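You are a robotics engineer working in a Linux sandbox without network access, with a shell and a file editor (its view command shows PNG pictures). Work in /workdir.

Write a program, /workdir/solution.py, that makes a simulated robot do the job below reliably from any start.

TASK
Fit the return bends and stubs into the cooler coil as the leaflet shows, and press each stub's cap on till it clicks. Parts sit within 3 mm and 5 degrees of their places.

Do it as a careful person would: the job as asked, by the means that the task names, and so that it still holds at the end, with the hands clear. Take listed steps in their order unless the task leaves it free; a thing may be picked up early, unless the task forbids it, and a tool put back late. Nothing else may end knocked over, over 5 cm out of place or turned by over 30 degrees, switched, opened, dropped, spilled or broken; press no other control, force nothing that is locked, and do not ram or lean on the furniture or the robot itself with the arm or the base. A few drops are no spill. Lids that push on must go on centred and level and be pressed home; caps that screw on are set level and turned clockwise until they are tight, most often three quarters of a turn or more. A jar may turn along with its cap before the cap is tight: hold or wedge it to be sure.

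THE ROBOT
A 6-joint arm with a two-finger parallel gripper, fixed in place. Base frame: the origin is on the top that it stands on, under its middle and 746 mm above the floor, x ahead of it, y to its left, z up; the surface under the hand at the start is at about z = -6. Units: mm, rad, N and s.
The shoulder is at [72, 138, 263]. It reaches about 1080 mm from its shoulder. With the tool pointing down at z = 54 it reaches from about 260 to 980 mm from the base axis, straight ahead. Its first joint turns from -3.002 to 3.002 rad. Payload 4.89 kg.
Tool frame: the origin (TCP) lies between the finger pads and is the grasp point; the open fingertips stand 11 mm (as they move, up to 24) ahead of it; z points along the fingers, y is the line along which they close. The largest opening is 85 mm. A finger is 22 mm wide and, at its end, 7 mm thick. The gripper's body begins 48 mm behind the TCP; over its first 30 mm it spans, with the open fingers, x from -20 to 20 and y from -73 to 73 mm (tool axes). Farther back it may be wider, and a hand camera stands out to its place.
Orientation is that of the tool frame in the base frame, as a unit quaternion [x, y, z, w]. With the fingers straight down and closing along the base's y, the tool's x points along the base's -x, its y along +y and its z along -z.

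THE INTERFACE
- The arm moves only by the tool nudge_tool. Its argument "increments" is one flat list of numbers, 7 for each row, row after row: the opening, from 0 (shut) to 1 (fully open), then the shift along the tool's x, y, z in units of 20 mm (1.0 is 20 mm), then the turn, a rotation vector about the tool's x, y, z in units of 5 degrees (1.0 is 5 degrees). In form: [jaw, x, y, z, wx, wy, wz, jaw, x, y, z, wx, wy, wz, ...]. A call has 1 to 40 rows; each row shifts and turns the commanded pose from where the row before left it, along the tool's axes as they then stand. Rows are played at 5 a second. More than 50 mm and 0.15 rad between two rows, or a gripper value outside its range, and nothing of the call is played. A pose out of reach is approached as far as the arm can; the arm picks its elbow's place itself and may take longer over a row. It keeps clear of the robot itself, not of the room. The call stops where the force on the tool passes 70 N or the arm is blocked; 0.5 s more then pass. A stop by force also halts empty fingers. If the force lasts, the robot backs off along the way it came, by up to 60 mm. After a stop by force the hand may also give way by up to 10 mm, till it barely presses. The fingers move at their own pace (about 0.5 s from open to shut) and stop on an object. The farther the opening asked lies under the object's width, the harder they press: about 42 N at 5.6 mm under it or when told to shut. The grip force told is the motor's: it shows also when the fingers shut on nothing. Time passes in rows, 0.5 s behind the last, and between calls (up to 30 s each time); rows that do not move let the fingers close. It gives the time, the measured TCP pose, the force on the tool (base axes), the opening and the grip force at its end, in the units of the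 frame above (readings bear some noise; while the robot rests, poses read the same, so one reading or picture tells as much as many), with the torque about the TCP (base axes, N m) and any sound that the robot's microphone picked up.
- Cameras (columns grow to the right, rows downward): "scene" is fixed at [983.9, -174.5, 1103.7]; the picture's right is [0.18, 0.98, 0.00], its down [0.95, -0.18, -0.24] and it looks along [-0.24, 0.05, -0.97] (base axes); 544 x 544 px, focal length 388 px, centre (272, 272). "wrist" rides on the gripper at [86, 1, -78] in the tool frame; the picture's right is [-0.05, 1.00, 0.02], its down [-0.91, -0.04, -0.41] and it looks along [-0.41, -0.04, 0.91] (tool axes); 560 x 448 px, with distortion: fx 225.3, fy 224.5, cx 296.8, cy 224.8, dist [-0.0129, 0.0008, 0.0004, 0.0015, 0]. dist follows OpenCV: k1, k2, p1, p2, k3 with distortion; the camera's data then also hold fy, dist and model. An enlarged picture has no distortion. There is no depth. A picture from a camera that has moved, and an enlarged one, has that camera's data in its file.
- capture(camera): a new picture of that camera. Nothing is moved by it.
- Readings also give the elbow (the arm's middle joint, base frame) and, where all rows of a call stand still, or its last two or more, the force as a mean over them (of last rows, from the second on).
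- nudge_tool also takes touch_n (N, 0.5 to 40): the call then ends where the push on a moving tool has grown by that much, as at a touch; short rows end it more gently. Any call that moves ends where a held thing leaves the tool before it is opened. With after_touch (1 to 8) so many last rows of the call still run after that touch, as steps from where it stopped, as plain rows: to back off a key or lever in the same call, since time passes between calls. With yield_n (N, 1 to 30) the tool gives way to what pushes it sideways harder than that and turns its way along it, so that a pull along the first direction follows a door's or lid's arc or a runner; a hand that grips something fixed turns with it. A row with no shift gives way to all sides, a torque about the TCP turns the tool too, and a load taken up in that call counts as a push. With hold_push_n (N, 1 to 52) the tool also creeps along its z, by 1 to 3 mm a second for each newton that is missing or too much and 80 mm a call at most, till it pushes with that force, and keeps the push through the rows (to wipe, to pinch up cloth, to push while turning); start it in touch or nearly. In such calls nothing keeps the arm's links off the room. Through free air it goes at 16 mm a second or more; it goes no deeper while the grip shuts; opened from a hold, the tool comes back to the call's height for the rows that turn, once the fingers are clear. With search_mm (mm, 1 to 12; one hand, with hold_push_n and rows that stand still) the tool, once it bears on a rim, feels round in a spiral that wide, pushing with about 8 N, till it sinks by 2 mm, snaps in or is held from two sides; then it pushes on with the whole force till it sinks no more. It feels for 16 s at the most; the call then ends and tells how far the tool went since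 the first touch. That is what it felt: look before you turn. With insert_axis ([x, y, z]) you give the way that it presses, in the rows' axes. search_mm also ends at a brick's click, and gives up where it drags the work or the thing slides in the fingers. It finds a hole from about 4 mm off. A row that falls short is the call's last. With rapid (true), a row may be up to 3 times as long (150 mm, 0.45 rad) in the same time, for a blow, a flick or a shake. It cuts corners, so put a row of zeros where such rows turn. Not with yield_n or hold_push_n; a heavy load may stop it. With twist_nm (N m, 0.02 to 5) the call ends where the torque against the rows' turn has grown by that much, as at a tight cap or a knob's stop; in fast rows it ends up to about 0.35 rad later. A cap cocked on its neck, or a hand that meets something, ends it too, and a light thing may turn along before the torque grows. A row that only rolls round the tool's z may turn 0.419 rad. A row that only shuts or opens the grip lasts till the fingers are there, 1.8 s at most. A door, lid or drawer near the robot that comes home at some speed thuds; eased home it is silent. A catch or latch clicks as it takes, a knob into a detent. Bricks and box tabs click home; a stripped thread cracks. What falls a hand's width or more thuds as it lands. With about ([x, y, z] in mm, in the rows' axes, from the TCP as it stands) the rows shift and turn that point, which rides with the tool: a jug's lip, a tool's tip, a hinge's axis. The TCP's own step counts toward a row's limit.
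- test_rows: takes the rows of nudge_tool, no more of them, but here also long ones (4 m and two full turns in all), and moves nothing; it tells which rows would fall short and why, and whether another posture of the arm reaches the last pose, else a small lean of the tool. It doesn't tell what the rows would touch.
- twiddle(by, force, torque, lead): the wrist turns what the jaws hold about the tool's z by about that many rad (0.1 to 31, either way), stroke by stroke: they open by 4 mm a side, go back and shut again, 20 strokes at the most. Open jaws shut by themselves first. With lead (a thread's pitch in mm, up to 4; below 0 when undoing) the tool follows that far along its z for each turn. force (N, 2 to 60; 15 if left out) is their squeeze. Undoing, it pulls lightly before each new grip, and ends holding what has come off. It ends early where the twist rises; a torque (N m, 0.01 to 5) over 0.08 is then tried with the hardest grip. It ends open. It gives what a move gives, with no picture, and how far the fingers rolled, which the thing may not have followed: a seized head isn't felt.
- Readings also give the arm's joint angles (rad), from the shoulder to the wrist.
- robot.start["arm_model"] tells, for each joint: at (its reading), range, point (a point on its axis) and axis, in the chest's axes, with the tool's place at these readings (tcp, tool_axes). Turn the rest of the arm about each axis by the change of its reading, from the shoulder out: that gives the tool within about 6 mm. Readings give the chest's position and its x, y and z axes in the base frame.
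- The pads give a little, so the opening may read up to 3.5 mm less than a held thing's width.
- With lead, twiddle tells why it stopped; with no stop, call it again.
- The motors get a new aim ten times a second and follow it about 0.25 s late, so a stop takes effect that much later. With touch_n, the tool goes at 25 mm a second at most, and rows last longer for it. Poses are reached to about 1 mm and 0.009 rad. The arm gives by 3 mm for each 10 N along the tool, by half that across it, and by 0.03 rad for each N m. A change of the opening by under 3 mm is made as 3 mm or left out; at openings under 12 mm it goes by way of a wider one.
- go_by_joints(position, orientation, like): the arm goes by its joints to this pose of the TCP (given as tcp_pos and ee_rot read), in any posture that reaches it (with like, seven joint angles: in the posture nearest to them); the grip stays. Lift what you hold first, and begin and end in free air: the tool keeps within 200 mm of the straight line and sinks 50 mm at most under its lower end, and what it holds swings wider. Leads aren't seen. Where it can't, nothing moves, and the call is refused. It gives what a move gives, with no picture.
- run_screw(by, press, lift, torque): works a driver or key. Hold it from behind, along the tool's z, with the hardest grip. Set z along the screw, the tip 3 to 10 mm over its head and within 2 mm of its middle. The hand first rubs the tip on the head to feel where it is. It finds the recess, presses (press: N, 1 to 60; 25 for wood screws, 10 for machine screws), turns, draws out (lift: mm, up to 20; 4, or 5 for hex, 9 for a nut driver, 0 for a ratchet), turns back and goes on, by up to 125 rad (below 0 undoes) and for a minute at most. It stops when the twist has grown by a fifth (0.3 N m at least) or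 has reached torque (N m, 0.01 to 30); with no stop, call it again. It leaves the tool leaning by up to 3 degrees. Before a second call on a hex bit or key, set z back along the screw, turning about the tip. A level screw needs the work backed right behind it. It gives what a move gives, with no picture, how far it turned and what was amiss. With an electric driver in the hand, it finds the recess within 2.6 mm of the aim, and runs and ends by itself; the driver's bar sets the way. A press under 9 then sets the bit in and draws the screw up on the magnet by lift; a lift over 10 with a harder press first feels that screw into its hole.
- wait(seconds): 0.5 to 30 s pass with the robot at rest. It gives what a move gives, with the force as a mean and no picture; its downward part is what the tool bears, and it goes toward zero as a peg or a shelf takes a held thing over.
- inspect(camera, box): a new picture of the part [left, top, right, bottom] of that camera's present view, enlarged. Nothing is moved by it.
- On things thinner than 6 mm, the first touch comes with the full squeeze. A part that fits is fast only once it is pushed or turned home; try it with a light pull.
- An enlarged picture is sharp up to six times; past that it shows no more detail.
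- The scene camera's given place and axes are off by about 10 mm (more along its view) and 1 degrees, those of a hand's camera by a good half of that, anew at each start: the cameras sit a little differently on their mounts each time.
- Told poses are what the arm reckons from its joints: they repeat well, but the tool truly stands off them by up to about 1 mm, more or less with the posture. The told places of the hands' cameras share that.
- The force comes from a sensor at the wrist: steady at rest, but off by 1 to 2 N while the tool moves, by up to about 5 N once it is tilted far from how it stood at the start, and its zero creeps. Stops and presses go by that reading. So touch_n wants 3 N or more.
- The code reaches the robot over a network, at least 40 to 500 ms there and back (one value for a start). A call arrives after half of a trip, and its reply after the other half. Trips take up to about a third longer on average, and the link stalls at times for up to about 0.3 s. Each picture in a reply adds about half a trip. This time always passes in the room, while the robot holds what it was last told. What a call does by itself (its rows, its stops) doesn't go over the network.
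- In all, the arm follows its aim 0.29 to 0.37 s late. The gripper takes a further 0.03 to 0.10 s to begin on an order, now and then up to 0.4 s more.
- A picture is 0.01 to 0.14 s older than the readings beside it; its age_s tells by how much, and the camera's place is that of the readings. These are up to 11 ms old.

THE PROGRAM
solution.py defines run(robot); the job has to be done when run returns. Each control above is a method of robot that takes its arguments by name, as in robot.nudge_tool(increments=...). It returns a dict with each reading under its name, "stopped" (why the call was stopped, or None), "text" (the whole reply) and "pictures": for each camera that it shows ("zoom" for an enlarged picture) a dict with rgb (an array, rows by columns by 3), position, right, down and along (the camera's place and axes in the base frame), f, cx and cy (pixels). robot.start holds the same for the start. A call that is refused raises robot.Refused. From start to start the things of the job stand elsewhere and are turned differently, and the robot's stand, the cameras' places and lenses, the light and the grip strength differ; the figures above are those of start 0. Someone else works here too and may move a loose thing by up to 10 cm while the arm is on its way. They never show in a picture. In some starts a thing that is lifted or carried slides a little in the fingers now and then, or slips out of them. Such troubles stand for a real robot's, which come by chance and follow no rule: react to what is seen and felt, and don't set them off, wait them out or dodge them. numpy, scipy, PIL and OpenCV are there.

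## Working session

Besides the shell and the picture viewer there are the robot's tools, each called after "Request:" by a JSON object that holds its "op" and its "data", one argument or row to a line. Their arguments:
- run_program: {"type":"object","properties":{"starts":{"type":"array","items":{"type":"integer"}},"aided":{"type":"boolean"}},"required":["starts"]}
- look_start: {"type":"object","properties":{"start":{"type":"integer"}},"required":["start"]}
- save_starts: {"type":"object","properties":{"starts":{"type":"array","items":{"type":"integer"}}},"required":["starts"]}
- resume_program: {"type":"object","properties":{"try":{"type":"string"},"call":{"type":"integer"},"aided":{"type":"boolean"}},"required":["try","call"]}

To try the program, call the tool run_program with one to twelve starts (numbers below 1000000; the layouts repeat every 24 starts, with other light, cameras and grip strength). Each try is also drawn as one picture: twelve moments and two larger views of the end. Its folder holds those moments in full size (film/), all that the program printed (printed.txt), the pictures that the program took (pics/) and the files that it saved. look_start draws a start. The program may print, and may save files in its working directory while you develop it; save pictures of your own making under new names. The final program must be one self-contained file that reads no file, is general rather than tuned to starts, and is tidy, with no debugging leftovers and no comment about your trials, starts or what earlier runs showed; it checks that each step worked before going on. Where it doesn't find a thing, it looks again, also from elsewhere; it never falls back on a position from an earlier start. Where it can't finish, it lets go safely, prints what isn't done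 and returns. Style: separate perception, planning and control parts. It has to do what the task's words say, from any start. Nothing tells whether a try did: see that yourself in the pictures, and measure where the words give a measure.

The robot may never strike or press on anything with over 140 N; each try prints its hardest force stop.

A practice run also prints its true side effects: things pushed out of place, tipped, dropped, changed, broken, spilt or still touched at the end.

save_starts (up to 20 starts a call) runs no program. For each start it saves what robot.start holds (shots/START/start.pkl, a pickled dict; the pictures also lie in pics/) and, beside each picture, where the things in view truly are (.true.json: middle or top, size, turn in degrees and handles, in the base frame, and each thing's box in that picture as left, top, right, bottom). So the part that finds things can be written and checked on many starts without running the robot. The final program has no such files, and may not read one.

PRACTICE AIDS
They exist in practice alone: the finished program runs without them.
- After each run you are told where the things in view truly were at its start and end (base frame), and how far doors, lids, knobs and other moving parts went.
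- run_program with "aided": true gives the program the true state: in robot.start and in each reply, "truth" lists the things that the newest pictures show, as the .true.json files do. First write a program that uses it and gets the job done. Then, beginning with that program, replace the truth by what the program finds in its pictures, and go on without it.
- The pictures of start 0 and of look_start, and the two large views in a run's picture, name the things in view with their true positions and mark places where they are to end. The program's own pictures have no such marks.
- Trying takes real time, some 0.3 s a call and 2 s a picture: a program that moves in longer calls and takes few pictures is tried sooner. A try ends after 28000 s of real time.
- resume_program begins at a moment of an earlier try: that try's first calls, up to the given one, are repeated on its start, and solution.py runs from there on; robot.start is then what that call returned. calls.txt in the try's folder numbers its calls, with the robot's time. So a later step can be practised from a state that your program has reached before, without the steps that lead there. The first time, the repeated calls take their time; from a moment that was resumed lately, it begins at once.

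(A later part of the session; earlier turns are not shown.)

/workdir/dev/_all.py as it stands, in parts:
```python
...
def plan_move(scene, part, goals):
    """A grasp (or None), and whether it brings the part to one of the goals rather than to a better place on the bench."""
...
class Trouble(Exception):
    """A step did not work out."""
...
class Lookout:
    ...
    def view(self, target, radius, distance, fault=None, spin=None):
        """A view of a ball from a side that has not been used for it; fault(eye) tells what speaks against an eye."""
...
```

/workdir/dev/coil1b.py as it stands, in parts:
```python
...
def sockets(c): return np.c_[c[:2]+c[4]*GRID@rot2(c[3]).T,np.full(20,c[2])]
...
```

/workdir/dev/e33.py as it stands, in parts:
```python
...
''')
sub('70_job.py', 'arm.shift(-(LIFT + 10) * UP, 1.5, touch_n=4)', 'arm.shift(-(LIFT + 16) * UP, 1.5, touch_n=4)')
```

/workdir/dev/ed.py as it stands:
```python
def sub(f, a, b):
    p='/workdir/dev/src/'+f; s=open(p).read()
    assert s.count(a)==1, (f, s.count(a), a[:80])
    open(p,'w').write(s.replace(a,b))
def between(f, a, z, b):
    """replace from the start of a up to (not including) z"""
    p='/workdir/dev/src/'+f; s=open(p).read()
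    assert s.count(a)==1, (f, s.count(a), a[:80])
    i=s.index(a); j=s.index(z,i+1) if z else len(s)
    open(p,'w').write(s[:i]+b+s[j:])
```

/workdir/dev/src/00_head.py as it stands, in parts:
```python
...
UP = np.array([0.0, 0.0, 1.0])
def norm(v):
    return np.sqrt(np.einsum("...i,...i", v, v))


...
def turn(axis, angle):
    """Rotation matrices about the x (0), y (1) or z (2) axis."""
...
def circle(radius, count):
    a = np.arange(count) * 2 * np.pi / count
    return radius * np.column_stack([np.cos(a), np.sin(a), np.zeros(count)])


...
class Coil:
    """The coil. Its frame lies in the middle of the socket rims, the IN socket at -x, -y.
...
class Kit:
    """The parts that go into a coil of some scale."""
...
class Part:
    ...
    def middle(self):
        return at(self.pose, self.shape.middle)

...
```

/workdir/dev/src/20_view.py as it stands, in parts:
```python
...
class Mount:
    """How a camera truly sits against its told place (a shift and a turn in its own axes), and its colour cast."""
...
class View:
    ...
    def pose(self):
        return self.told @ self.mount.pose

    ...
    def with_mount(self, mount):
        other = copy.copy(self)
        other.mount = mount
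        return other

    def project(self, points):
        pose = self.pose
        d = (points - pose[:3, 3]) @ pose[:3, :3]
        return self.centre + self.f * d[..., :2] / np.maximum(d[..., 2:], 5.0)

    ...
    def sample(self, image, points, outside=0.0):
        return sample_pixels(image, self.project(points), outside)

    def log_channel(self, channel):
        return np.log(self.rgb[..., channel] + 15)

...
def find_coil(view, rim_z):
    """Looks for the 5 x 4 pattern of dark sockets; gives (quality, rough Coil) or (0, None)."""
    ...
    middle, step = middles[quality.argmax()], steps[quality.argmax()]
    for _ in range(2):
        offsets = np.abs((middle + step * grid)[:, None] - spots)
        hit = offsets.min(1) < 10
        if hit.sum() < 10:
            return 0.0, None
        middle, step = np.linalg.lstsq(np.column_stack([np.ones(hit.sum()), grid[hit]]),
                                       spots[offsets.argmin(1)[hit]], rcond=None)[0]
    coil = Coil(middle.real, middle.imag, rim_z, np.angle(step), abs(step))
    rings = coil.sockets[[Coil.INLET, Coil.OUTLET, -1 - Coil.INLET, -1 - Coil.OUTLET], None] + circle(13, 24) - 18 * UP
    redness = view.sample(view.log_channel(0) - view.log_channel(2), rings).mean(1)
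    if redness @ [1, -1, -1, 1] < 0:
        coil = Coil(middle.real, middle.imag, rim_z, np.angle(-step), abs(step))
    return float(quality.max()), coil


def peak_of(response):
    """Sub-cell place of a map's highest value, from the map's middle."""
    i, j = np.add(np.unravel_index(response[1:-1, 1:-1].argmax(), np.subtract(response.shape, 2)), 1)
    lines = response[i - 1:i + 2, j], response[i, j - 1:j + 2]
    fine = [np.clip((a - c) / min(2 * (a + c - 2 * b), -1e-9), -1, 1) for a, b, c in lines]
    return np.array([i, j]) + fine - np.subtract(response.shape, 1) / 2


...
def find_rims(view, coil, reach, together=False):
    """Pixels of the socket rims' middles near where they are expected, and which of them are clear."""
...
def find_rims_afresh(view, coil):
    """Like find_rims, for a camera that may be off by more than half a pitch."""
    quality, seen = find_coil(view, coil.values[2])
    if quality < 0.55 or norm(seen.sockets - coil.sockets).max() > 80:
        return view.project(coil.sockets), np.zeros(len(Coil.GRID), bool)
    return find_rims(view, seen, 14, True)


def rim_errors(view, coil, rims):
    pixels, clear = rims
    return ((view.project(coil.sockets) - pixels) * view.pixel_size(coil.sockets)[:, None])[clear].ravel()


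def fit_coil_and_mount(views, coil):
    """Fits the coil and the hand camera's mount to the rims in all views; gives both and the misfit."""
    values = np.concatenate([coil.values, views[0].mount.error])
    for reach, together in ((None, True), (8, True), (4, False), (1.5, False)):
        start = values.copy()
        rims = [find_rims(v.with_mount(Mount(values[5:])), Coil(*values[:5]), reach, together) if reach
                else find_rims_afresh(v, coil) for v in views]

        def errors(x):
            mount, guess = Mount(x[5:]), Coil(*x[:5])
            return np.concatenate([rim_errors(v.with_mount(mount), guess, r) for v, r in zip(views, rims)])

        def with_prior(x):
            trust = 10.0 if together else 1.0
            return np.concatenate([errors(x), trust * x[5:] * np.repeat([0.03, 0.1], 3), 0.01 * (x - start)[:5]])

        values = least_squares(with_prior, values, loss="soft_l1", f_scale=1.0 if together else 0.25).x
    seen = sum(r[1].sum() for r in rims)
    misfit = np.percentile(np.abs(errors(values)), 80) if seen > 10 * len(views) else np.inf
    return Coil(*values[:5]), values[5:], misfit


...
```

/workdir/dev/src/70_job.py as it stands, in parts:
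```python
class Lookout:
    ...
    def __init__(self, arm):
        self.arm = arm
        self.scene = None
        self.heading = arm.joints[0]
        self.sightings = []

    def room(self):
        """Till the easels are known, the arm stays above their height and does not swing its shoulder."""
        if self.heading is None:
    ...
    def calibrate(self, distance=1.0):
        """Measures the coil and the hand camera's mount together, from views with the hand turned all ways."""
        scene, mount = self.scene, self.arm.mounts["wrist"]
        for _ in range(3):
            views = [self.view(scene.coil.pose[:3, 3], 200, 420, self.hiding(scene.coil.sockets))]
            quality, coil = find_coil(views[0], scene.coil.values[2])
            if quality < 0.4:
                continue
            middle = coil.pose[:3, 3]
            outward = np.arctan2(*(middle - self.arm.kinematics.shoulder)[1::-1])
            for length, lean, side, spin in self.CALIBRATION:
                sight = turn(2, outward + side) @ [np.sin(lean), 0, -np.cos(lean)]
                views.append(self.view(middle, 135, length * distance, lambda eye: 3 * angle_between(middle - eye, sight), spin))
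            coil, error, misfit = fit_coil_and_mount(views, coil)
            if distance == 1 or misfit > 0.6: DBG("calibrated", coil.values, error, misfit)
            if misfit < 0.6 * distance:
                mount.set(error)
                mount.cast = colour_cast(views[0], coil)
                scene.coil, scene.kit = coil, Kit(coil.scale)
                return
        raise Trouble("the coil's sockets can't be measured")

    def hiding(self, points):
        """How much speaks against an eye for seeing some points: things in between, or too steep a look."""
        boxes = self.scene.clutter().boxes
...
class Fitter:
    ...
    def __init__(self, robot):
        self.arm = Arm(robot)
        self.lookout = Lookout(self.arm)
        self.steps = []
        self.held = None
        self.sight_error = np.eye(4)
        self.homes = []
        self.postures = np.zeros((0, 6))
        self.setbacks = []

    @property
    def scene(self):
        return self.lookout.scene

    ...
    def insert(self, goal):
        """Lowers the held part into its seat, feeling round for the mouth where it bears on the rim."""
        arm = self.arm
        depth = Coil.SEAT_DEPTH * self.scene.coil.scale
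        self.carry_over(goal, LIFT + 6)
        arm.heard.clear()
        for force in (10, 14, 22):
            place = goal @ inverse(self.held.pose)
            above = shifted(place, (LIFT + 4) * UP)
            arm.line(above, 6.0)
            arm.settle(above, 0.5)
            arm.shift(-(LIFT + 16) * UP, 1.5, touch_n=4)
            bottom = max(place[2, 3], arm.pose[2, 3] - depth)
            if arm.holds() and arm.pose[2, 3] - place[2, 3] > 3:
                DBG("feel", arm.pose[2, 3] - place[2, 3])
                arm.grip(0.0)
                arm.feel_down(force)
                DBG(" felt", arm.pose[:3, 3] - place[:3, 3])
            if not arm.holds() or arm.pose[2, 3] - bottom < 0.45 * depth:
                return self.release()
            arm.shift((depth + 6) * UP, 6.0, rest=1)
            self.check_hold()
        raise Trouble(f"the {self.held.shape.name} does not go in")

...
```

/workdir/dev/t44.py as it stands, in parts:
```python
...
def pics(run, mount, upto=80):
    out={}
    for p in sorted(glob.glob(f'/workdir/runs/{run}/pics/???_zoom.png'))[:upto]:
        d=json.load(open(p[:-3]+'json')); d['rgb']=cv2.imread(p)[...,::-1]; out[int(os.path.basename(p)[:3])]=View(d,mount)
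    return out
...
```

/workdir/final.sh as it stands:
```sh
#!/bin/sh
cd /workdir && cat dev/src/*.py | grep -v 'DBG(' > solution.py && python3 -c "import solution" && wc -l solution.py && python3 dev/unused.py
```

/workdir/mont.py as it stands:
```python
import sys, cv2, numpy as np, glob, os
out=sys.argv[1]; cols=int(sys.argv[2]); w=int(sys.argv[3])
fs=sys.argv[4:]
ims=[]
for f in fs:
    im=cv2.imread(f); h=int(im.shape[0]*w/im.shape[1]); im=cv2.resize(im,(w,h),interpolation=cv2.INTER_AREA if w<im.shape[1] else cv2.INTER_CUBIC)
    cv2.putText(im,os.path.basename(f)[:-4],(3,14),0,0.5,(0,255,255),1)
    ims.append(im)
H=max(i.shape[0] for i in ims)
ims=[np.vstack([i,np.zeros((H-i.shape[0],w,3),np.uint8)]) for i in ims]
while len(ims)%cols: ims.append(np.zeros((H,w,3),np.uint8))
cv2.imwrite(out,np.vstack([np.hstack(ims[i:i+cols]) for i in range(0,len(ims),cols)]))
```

View /workdir/v/t44.png

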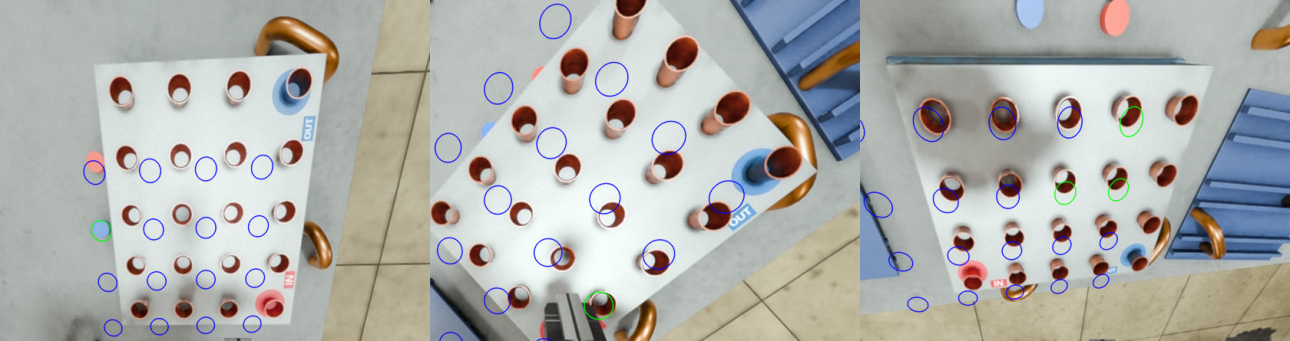

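```bash
cd /workdir/dev; sed -n '/^class Coil/,/^class Leaflet/p' src/00_head.py; sed -n 50,87p src/20_view.py; cat > t45.py <<'EOF'
from t44 import *
def old(view,coil):
    rings = coil.sockets[[Coil.INLET, Coil.OUTLET, -1 - Coil.INLET, -1 - Coil.OUTLET], None] + circle(13, 24) - 18 * UP
    return view.sample(view.log_channel(0) - view.log_channel(2), rings).mean(1) @ [1,-1,-1,1]
def new(view,coil):
    spokes=np.vstack([circle(r,24) for r in (10,13,16)])
    rings = coil.sockets[[Coil.OUTLET, -1 - Coil.OUTLET], None] + spokes - 18 * UP
    return np.percentile(view.sample(view.log_channel(2) - view.log_channel(0), rings),85,axis=1) @ [1,-1]
for run in sorted(os.path.basename(p) for p in glob.glob('/workdir/runs/029_*')+glob.glob('/workdir/runs/032_*')):
    m=Mount(); V=pics(run,m,8 if run!='032_start176' else 30); K=list(V); V[K[0]].mount=Mount()
    if len(K)>8: K=K[:8]+[97]
    F=[(V[k],find_coil(V[k],89)) for k in K]
    print(run[-3:],' '.join('%.2f/%.2f'%(old(v,f[1]),new(v,f[1])) if f[0]>0.55 else '-' for v,f in F))
EOF
OMP_NUM_THREADS=1 python t45.py
```

```text
class Coil:
    """The coil. Its frame lies in the middle of the socket rims, the IN socket at -x, -y.

    The sizes here and those of the parts hold for a pitch of 50 mm and scale with it.
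    """

    PITCH = 50.0
    COLUMNS, ROWS = 5, 4
    GRID = np.array([(i - 2, j - 1.5, 0) for j in range(4) for i in range(5)])
    INLET, OUTLET = 0, 4
    MOUTH_RADIUS = 9.5
    SOCKET_HEIGHT = 20.0
    SEAT_DEPTH = 12.0
    HEIGHT = 95.3

    def __init__(self, x, y, z, yaw, pitch):
        self.values = np.array([x, y, z, yaw, pitch])
        self.pose = make_pose(turn(2, yaw), [x, y, z])
        self.scale = pitch / self.PITCH
        self.sockets = to_base(self.pose, self.GRID * pitch)
        self.plate = z - self.SOCKET_HEIGHT * self.scale
        self.bench = z - self.HEIGHT * self.scale

    def boxes(self):
        s = self.scale
        return [Box(self.pose, np.array([-127, -105, -self.HEIGHT]) * s, np.array([127, 102, -self.SOCKET_HEIGHT]) * s),
                Box(self.pose, np.array([-142, -110, -self.HEIGHT]) * s, np.array([142, 107, 14 - self.HEIGHT]) * s)]

    def balls(self):
        return make_balls(self.sockets[:, None] - np.outer([8, 14], UP) * self.scale, 10.5 * self.scale)

    def rim_balls(self):
        return make_balls(self.sockets - 2 * UP, 11.3 * self.scale)


class Leaflet:
        pose = self.pose
        d = (points - pose[:3, 3]) @ pose[:3, :3]
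        return self.centre + self.f * d[..., :2] / np.maximum(d[..., 2:], 5.0)

    def pixel_size(self, points):
        pose = self.pose
        return (points - pose[:3, 3]) @ pose[:3, 2] / self.f

    def rays(self, pixels):
        xy = (np.asarray(pixels, float) - self.centre) / self.f
        return unit(np.concatenate([xy, np.ones(xy.shape[:-1] + (1,))], -1) @ self.pose[:3, :3].T)

    def on_level(self, pixels, z):
        rays = self.rays(pixels)
        return self.eye + rays * (z - self.eye[2]) / np.minimum(rays[..., 2:], -1e-3)

    def contains(self, pixels, margin=0):
        return np.all((pixels >= margin) & (pixels <= self.size - 1 - margin), -1)

    def sample(self, image, points, outside=0.0):
        return sample_pixels(image, self.project(points), outside)

    def log_channel(self, channel):
        return np.log(self.rgb[..., channel] + 15)

    def log_colours(self):
        return np.log(cv2.GaussianBlur(self.rgb, (0, 0), 0.8) + 10)

    def tint(self, colour):
        """How strongly each pixel has a colour: 0 for grey, over TINTED for things of that colour."""
        key = colour, self.mount.cast.tobytes()
        if key not in self.tints:
            self.tints[key] = (self.log_colours() - self.mount.cast) @ np.array(self.COLOURS[colour], np.float32)
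        return self.tints[key]


def sample_pixels(image, pixels, outside=0.0):
    return ndimage.map_coordinates(image, [pixels[..., 1], pixels[..., 0]], output=np.float32, order=1, cval=outside)
160 0.51/0.29 0.34/1.05 0.69/0.96 0.21/0.96 1.69/1.16 1.55/1.11 1.76/1.06 1.15/1.01
161 1.35/0.95 1.45/0.94 1.61/0.99 1.25/0.99 1.54/0.89 1.64/1.06 1.68/1.10 1.65/1.17
162 0.68/0.41 1.43/1.00 1.86/1.22 1.92/1.26 1.29/1.00 1.31/0.86 1.52/1.03 1.62/0.94
163 0.88/0.57 1.72/0.31 1.60/-0.02 2.09/0.83 1.87/1.01 1.35/0.35 1.11/0.33 1.32/0.77
164 0.72/0.43 1.61/1.07 0.79/0.39 1.62/0.62 1.93/1.21 1.50/1.32 1.12/0.79 2.59/1.59
165 0.76/0.51 0.64/0.95 0.66/0.41 0.61/1.03 1.51/1.15 1.36/0.91 0.99/0.87 1.81/0.96
166 0.83/0.41 1.17/0.79 0.90/0.57 1.12/0.76 1.11/0.91 2.10/1.11 1.15/0.73 1.50/0.89
167 0.67/0.49 0.69/0.65 0.71/0.37 1.06/0.53 0.78/0.71 0.48/0.74 0.69/0.67 0.82/1.16
168 1.33/0.42 1.80/0.99 1.85/0.61 2.13/0.80 2.09/1.12 1.13/0.71 1.48/0.42 1.83/0.46
169 0.96/0.48 1.41/0.93 1.06/0.88 1.11/0.90 1.05/0.98 1.39/0.96 1.30/0.89 1.33/0.91
170 0.98/0.41 0.96/0.95 0.23/-0.02 1.68/0.74 1.08/0.97 0.85/0.83 1.20/0.73 0.64/0.88
171 0.57/0.34 0.94/1.06 0.90/1.04 0.85/1.13 1.26/1.09 1.51/1.27 0.91/1.06 1.09/1.08
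172 0.94/0.77 2.33/1.30 2.29/1.34 1.98/1.44 2.29/1.31 2.22/1.42 1.76/1.37 1.96/1.60
173 0.69/0.39 0.85/1.23 1.29/1.10 0.47/1.20 2.43/1.43 2.01/1.26 2.04/1.24 1.63/1.29
174 0.69/0.40 1.29/0.84 1.05/0.81 1.12/0.89 1.06/0.86 0.97/0.83 1.39/0.71 1.34/0.62
175 1.02/0.56 2.06/0.89 2.20/0.96 2.25/0.96 1.86/1.38 1.59/0.83 1.35/0.54 1.91/0.55
176 0.25/0.19 0.90/0.75 0.90/0.76 0.81/0.76 0.93/0.71 0.92/0.79 0.78/0.59 0.80/0.46 0.02/-0.57
177 0.69/0.39 0.83/1.18 1.03/0.45 1.10/0.72 1.80/1.37 1.66/1.23 0.65/1.16 0.90/0.99
178 0.70/0.68 1.52/0.70 0.90/0.44 0.75/0.01 1.32/1.14 1.19/0.69 0.94/0.57 1.41/1.03
179 1.50/0.57 0.69/1.11 1.03/0.58 1.08/0.81 0.71/1.16 1.66/1.00 1.06/1.00 0.84/0.94
180 0.84/0.78 1.81/1.11 1.74/1.15 1.88/1.06 1.58/1.35 1.80/0.88 1.65/0.73 1.83/0.75
181 0.79/0.44 1.20/0.98 1.08/0.73 1.07/0.96 1.06/1.01 1.44/1.03 1.51/1.02 1.47/1.17
182 0.76/0.61 0.88/0.89 0.81/0.50 0.73/0.43 0.83/0.85 1.09/1.06 1.04/0.85 1.16/0.96
183 0.76/0.61 1.64/1.05 1.35/0.94 1.41/0.91 1.26/1.09 1.87/0.92 1.82/1.00 1.61/1.00
```

```bash
cd /workdir/dev; cat > e34.py <<'EOF'
from ed import *
between('20_view.py', '''    coil = Coil(middle.real, middle.imag, rim_z, np.angle(step), abs(step))
''', '''def peak_of''', '''    return float(quality.max()), right_way_round([view], Coil(middle.real, middle.imag, rim_z, np.angle(step), abs(step)))


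def right_way_round(views, coil):
    """The coil as it is or turned by half a turn, so that IN has the red ring and OUT the blue one."""
    spokes = np.array([circle(radius, 24) for radius in (10, 13, 16)]) - 18 * UP

    def support(guess):
        rings = guess.sockets[[Coil.INLET, Coil.OUTLET], None, None] + spokes
        rednesses = [view.sample(view.log_channel(0) - view.log_channel(2), rings) for view in views]
        return sum(inlet[1].mean() - outlet[1].mean() - np.percentile(outlet, 15) for inlet, outlet in rednesses)

    return max(coil, coil.half_turned(), key=support)


''')
sub('00_head.py', '''    def boxes(self):
        s = self.scale
''', '''    def half_turned(self):
        x, y, z, yaw, pitch = self.values
        return Coil(x, y, z, yaw - np.copysign(np.pi, yaw), pitch)

    def boxes(self):
        s = self.scale
''')
between('20_view.py', '''    if quality < 0.55 or norm(seen.sockets''', '''def rim_errors''', '''    for guess in (seen, seen.half_turned()) if quality > 0.55 else ():
        if norm(guess.sockets - coil.sockets).max() < 80:
            return find_rims(view, guess, 14, True)
    return view.project(coil.sockets), np.zeros(len(Coil.GRID), bool)


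''')
sub('20_view.py', 'return Coil(*values[:5]), values[5:], misfit', 'return right_way_round([view.with_mount(Mount(values[5:])) for view in views], Coil(*values[:5])), values[5:], misfit')
sub('70_job.py', '''        for _ in range(3):
            views = [self.view(scene.coil.pose[:3, 3], 200, 420, self.hiding(scene.coil.sockets))]
''', '''        for swing in (0.0, 0.7, -0.7):
            views = [self.view(scene.coil.pose[:3, 3], 200, 420, self.hiding(scene.coil.sockets))]
''')
sub('70_job.py', 'sight = turn(2, outward + side) @', 'sight = turn(2, outward + side + swing) @')
sub('70_job.py', '''                scene.coil, scene.kit = coil, Kit(coil.scale)
                return
        raise Trouble("the coil's sockets can't be measured")
''', '''                scene.coil, scene.kit = coil, Kit(coil.scale)
                self.calibrated = True
                break
        if not self.calibrated:
            raise Trouble("the coil's sockets can't be measured")
''')
sub('70_job.py', '''        self.sightings = []

''', '''        self.sightings = []
        self.calibrated = False

''')
EOF
python3 e34.py; python t44.py; cd ../runs/032_start174; ls pics/*zoom.png | sed 's/pics\///; s/_zoom.png//' | sort -n | tail -75 | tr '\n' ' '
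```

```text
0.9109808206558228 [ 344.59 -649.11   88.45    0.01   46.65] [-12.98   4.32  -3.97  -3.78  -0.63  -1.14] 0.23497926160348911
 rough 0.8917781114578247 [ 349.45 -650.25   88.45    0.01   46.92]
 afresh [(0.89, 0), (0.83, 8), (0.72, 7), (0.92, 6), (0.72, 8), (0.78, 9), (0.83, 8)]
97 [ 344.81 -650.05   88.24    0.01   46.58] [-11.71   4.31  -2.99  -3.54  -1.    -1.7 ] 0.2365086489947169
  [(20, 0.25), (20, 0.21), (17, 0.25), (20, 0.16), (18, 0.27), (19, 0.32), (18, 0.22)]
 rough 0.8757301568984985 [ 349.3  -650.55   88.45    0.01   46.92]
 afresh [(0.88, 0), (0.83, 8), (0.74, 7), (0.92, 6), (0.7, 8), (0.79, 9), (0.83, 8)]
122 [ 344.88 -649.97   88.13    0.01   46.6 ] [-11.59   3.98  -3.12  -3.84  -1.02  -1.84] 0.202489941938157
  [(20, 0.21), (20, 0.22), (17, 0.19), (20, 0.15), (18, 0.24), (19, 0.28), (18, 0.17)]
 rough 0.8873941898345947 [ 349.3  -650.1    88.45    0.01   46.85]
 afresh [(0.89, 0), (0.84, 8), (0.74, 7), (0.92, 6), (0.73, 9), (0.78, 9), (0.82, 8)]
146 [ 344.78 -649.9    88.29    0.01   46.6 ] [-11.69   4.03  -3.22  -3.78  -0.99  -1.75] 0.269040706965387
  [(20, 0.25), (20, 0.21), (17, 0.32), (20, 0.35), (18, 0.22), (19, 0.23), (18, 0.21)]
949 950 952 959 962 969 972 975 978 979 982 983 986 987 990 997 1000 1003 1015 1026 1035 1039 1048 1051 1054 1057 1060 1063 1066 1069 1072 1075 1078 1081 1084 1087 1091 1094 1097 1100 1103 1106 1107 1110 1111 1114 1115 1117 1120 1123 1128 1139 1147 1156 1161 1169 1172 1175 1178 1179 1182 1183 1186 1187 1189 1196 1199 1203 1216 1217 1220 1221 1237 1240 1243 
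```

```bash
cd /workdir/runs/032_start174; python3 ../../mont.py /workdir/v/a174.png 6 215 $(for n in 978 982 990 997 1000 1003 1015 1026 1035 1039 1106 1110 1117 1120 1123 1128 1139 1147 1156 1161 1178 1196 1199 1203; do echo pics/${n}_zoom.png; done)
```

```text
(no output)
```

View /workdir/v/a174.png

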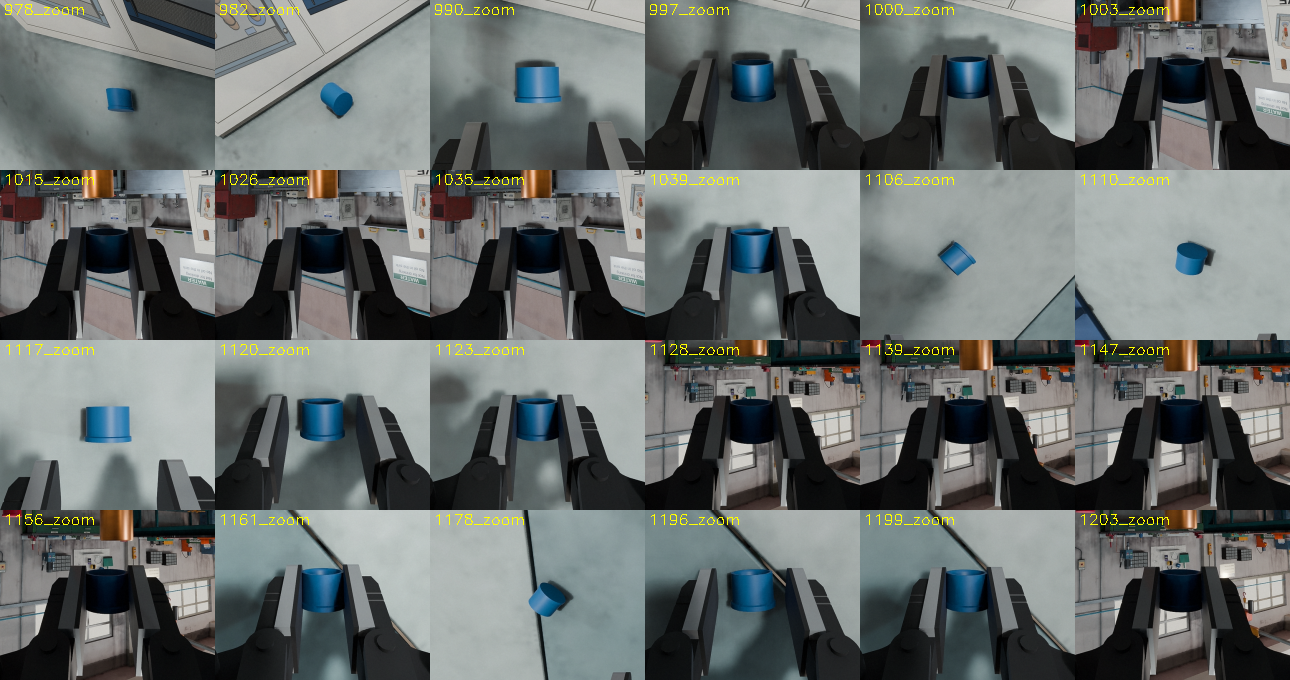

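```bash
cd /workdir/dev; sed -n '/^def plan_transfer/,/^def can_lift/p' src/50_grasp.py | head -120; sed -n '/^def pose_costs/,/^def /p' src/50_grasp.py | head -30; grep -n "^def " src/50_grasp.py | cut -c1-50 | tr '\n' ' '
```

```text
def plan_transfer(room, part, goals, goal_costs=0.0, slant_cost=0.6, failed=(), slack=0.05):
    """The best grasp, within some slack, for bringing a part to one of some poses, unlike those that have failed; or None."""
    kinematics = room.kinematics
    opening = 2 * part.shape.radius + JAW_PLAY
    picks, costs = grasp_candidates(part, slant_cost)
    too_deep = np.maximum(1.9 - room.hand_height(picks, opening), 0) / np.maximum(-picks[:, 2, 2], 0.1)
    picks, costs = backed(picks, too_deep[:, None])[too_deep < 6], (costs + 0.03 * too_deep)[too_deep < 6]
    joints, fits = kinematics.solve(picks)
    costs += 0.03 * np.abs(joints[:, 5]) + np.maximum(0.45 - joints[:, 2], 0) + likeness(picks, failed)
    order = np.flatnonzero(fits)[np.argsort(costs[fits])]
    best = None
    for first in range(0, len(order), 150):
        batch = order[first:first + 150]
        bound = best.cost if best else np.inf
        if costs[batch[0]] > bound - slack:
            break
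        tools, sound = centred_grips(part, picks[batch])
        taking = np.full(len(batch), np.inf)
        taking[sound] = costs[batch[sound]] + crampedness(room, tools[sound], opening)
        in_hand = inverse(tools) @ part.pose
        places = goals[:, None] @ inverse(squared_up(part.shape, in_hand, np.abs(in_hand[:, 1, 1]) > 0.8))
        totals = taking + np.reshape(goal_costs, (-1, 1)) + 0.5 * angle_between(places[..., :3, 2], -UP)
        g, k = np.nonzero((totals < bound) & (places[..., 2, 2] < -0.45))
        place_joints, reached = kinematics.solve(places[g, k])
        reached &= room.hand_height(places[g, k], opening) > 1.2
        totals = totals[g, k] + 0.03 * np.abs(place_joints[:, 5])
        tried = np.flatnonzero(reached)[np.argsort(totals[reached])[:300]]
        g, k = g[tried], k[tried]
        totals = totals[tried] + crampedness(room, places[g, k], opening)
        if len(totals) and totals.min() < bound:
            best = Transfer(tools[k[totals.argmin()]], totals.min())
    return best


def plan_placing(room, held, goals, goal_costs=0.0):
    """The best of some poses to bring a held part to, or None."""
    tools = goals @ inverse(held.pose)
    costs = goal_costs + 0.5 * angle_between(tools[:, :3, 2], -UP) + 0.03 * np.abs(room.kinematics.solve(tools)[0][:, 5])
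    costs += crampedness(room, tools, 2 * held.shape.radius + JAW_PLAY)
    return goals[costs.argmin()] if np.isfinite(costs).any() else None


def equal_poses(shape, pose):
    """The poses in which a part looks as it does in this one."""
    count = 2 if shape.span else 24
    return pose @ make_pose(turn(2, np.arange(count) * 2 * np.pi / count), np.zeros(3))


def plan_seats(coil, kit, links, long_stub_first):
    """Every part at its place, grouped by the leaflet's steps: long bends, short bends, stubs, caps."""
    floors = coil.sockets - Coil.SEAT_DEPTH * coil.scale * UP
    long_bends, short_bends, stubs, caps = steps = [], [], [], []
    for a, b in floors[np.array(links)]:
        pose = make_pose(turn(2, np.arctan2(*(b - a)[1::-1])), (a + b) / 2)
        if norm(b - a) > 1.2 * kit.short_bend.span:
            long_bends.append(Part(kit.long_bend, pose))
        else:
            short_bends.append(Part(kit.short_bend, pose))
    tubes = (kit.long_stub, kit.short_stub) if long_stub_first else (kit.short_stub, kit.long_stub)
    for floor, stub, cap in zip(floors[[Coil.INLET, Coil.OUTLET]], tubes, (kit.red_cap, kit.blue_cap)):
        stubs.append(Part(stub, make_pose(np.eye(3), floor)))
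        caps.append(Part(cap, make_pose(np.eye(3), floor + (stub.height - Coil.SEAT_DEPTH * coil.scale) * UP)))
    return steps


def free_space(scene, part):
    """For each cell of the bench, how much room a part would have round it there."""
    ground = scene.ground
    own = cKDTree(part.balls()[:, :2]).query(ground.cells[:, :2])[0] < 16
    space = np.minimum(cKDTree(ground.cells[~ground.bare & ~own]).query(ground.cells)[0] + 10,
                       scene.room(part).distance(ground.cells + 45 * UP, bench=False))
    return space * (ground.bare & (to_local(scene.coil.pose, ground.cells)[:, 1] < 430))


def uprighting_costs(room, shape, poses):
    """How cramped the leaning grasp would be that stands a part up from each of some lying poses."""
    z = unit(-UP - 0.7 * poses[:, :3, 2] * [1, 1, 0])
    y = unit(np.cross(z, UP))
    places = at(poses, shape.middle) - 27 * z
    tools = [make_pose(np.stack([side * np.cross(y, z), side * y, z], -1), places) for side in (1, -1)]
    return np.minimum(np.min([crampedness(room, one, 2 * shape.radius + JAW_PLAY) for one in tools], 0), 3)


def plan_rest_poses(scene, part, roll=0.0):
    """Poses on bare bench within easy reach at which a part can be set down for a new grip, and their costs.

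    roll is 0 for standing, pi / 2 for lying and pi for upside down.
    """
    cells, shape, space = scene.ground.cells, part.shape, free_space(scene, part)
    lying = np.sin(roll) > 0.5
    reach = norm((cells - scene.kinematics.shoulder)[:, :2])
    costs = np.maximum(110 - space, 0) / 80 + np.maximum(np.abs(reach - 590) - 170, 0) / 150 + norm(cells - part.middle) / 2000
    costs[space < 32 + max(shape.span, lying * shape.height) / 2] = np.inf
    free = np.flatnonzero(np.isfinite(costs))
    if len(free):
        joints = scene.kinematics.aim(cells[free] + 60 * UP, np.tile(-UP, (len(free), 1)), 0.0)[0]
        costs[free] += 2 * ramp(scene.room(part).arm_gap(joints), 40, 10)
    spots, spot_costs = [], []
    while len(spots) < 7 and np.isfinite(costs.min()):
        spots.append(cells[costs.argmin()])
        spot_costs.append(costs.min())
        costs[norm(cells - spots[-1]) < 90] = np.inf
    attitudes = turn(0, roll) @ turn(2, np.arange(0, 2 * np.pi, np.pi if shape.span else np.pi / 4) if lying else [0])
    axes = (turn(2, np.arange(16) * np.pi / 8)[:, None] @ attitudes).reshape(-1, 3, 3)
    middle = shape.radius * UP if lying else shape.middle
    poses = make_pose(axes, np.reshape(spots, (-1, 1, 3)) + middle - axes @ shape.middle).reshape(-1, 4, 4)
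    return poses, np.repeat(spot_costs, len(axes)) + (uprighting_costs(scene.room(part), shape, poses) if lying else 0)


def plan_tight_grasp(scene, part, *without):
    """An opening and a tool pose for a wedged part, or None. The fingers open no wider than needed and may meet it aslant."""
    room, shape = scene.room(part, *without, rack_height=2), part.shape
    axes = tool_axes(cone(np.radians([0, 12, 25]), 4)[:, None], np.arange(48)[None] * np.pi / 24).reshape(-1, 3, 3)
    axes = scene.coil.pose[:3, :3] @ axes
    grips = [(x, 0, fingertip(2 * shape.radius) - bite) for x in ((0,) if shape.span else (-6, -3, 0, 3, 6)) for bite in (4, 1)]
    line = to_base(part.pose, shape.line)
    tools = np.vstack([make_pose(axes, line[:, None] - axes @ grip).reshape(-1, 4, 4) for grip in grips])
    tools = tools[room.kinematics.solve(tools)[1]]
    plans = []
    for opening in 2 * shape.radius + np.arange(5, 41, 5):
9:def backed(tools, distance): 13:def grasp_candidates(part, slant_cost): 41:def between_pads(shape, points): 46:def gripped_range(part, tools): 53:def centred_grips(part, tools): 66:def squared_up(shape, in_hand, share=1.0): 79:def swung_square(shape, in_hand): 87:def crampedness(room, tools, opening): 103:def likeness(tools, others): 109:def plan_transfer(room, part, goals, goal_cost 143:def plan_placing(room, held, goals, goal_costs 151:def equal_poses(shape, pose): 157:def plan_seats(coil, kit, links, long_stub_fir 174:def free_space(scene, part): 183:def uprighting_costs(room, shape, poses): 192:def plan_rest_poses(scene, part, roll=0.0): 218:def plan_tight_grasp(scene, part, *without): 241:def can_lift(scene, part, *without): 249:def plan_lifting(scene, part): 256:def plan_move(scene, part, goals): 272:def plan_clearing(scene, part): 286:def would_be_boxed_in(scene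, part, seats): 293:def plan_touch(room, point, most_lean, shift=n 303:def plan_drag(scene, part): 328:def plan_easel_grip(scene, easel, goal, headin 351:def plan_easel_push(scene, easel, goal, headin 368:def hold_planners(heading): 374:def easel_way(easel, goal, count): 381:def easel_places(scene, easel, postures, shift 400:def easel_gap(kinematics, easel, postures): 406:def plan_easel_shift(scene, easel, postures, h 
```

```bash
cd /workdir/dev; sed -n '256,271p' src/50_grasp.py; grep -n "plan_move" src/*.py mock.py | cut -c1-120; grep -h " plan " ../runs/02[4-8]_*/dbg.txt | grep -E "cap|stub" | sed 's/\[.*\]//; s/ plan//' | tr '\n' '|' | cut -c1-1500
```

```text
def plan_move(scene, part, goals):
    """A grasp (or None), and whether it brings the part to one of the goals rather than to a better place on the bench."""
    room, failed = scene.room(part), scene.failures(part)
    room.bench = np.clip(part.foot, room.bench - 2, room.bench)
    direct = staged = None
    if len(failed) < 2:
        direct = plan_transfer(room, part, goals, slant_cost=3.0, failed=failed) if len(goals) else None
        if not direct or direct.cost > 1.3:
            roll = np.pi / 2 * (part.tilt > 2.2)
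            staged = plan_transfer(room, part, *plan_rest_poses(scene, part, roll), failed=failed)
    DBG("plan", part.shape.name, part.middle.astype(int), *[p and "%.1f/%d" % (p.cost, np.degrees(angle_between(p.pick[:3, 2], -UP))) for p in (direct, staged)])
    if direct and not (staged and staged.cost < direct.cost - 0.3):
        return direct, True
    return staged or plan_lifting(scene, part), False


src/50_grasp.py:256:def plan_move(scene, part, goals):
src/70_job.py:561:        plan, direct = plan_move(scene, part, goals)
#529 short stub  0.1/0 None|#562 long stub  0.2/0 None|#594 blue cap  0.1/1 None|#641 red cap  0.5/15 None|#519 long stub  0.5/15 None|#557 short stub  0.1/0 None|#610 red cap  0.1/1 None|#655 blue cap  0.1/1 None|#1571 short stub  0.1/0 None|#1612 long stub  0.1/0 None|#1650 blue cap  0.3/7 None|#1693 red cap  0.3/7 None|#479 short stub  0.1/0 None|#521 long stub  0.2/7 None|#559 blue cap  0.3/7 None|#606 red cap  0.3/7 None|#598 short stub  0.2/0 None|#642 long stub  0.2/0 None|#679 red cap  None None|#708 red cap  0.1/2 None|#756 blue cap  0.3/7 None|#598 long stub  0.1/1 None|#631 short stub  0.1/0 None|#672 red cap  0.1/2 None|#712 blue cap  0.1/2 None|#594 short stub  0.7/0 None|#624 long stub  0.1/1 None|#849 blue cap  0.1/3 None|#637 short stub  0.1/0 None|#710 long stub  0.1/0 None|#748 blue cap  0.2/6 None|#790 red cap  0.4/15 None|#513 short stub  0.1/3 None|#550 long stub  0.2/7 None|#587 red cap  0.2/7 None|#621 blue cap  0.1/1 None|#670 red cap  None 1.3/59|#698 red cap  None 1.4/59|#734 red cap  1.1/34 None|#470 long stub  0.1/0 None|#502 short stub  0.1/0 None|#541 blue cap  0.1/2 None|#590 red cap  0.2/5 None|#622 red cap  None None|#650 red cap  None 1.3/59|#682 red cap  1.2/34 None|#509 short stub  0.1/0 None|#546 long stub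  0.1/0 None|#619 blue cap  0.2/7 None|#668 red cap  0.2/7 None|#577 short stub  0.7/7 None|#611 long stub  0.1/0 None|#647 blue cap  0.0/1 None|#694 red cap  0.1/4 None|#556 short stub  0.6/23 None|#594 long stub  0.2/7 None|#626 blue ca
```

```bash
cd /workdir/dev; cat > e35.py <<'EOF'
from ed import *
sub('70_job.py', '''        plan, direct = plan_move(scene, part, goals)
''', '''        stand_up_first, self.misfit = part.tilt > 0.3 and part.shape is self.misfit, None
        plan, direct = plan_move(scene, part, goals[:0] if stand_up_first else goals)
''')
sub('70_job.py', '''        raise Trouble(f"the {self.held.shape.name} does not go in")''', '''        self.misfit = self.held.shape
        raise Trouble(f"the {self.misfit.name} does not go in")''')
sub('70_job.py', '''        self.setbacks = []

''', '''        self.setbacks = []
        self.misfit = None

''')
EOF
python3 e35.py; sed -i 's/self\.misfit/self.refused/g' src/70_job.py; cd ..; ./final.sh; cd dev; OMP_NUM_THREADS=1 timeout 500 python mock.py 9 2>&1 | tail -3 | cut -c1-200; rm -rf ../runs/027_* ../runs/028_*
```

```text
2710 solution.py
attrs never read set()
longest line 136
== 9 w414 720s cpu38 SHIFT0 [ 7.  20.8 -0.1]g | All parts are fitted.
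```

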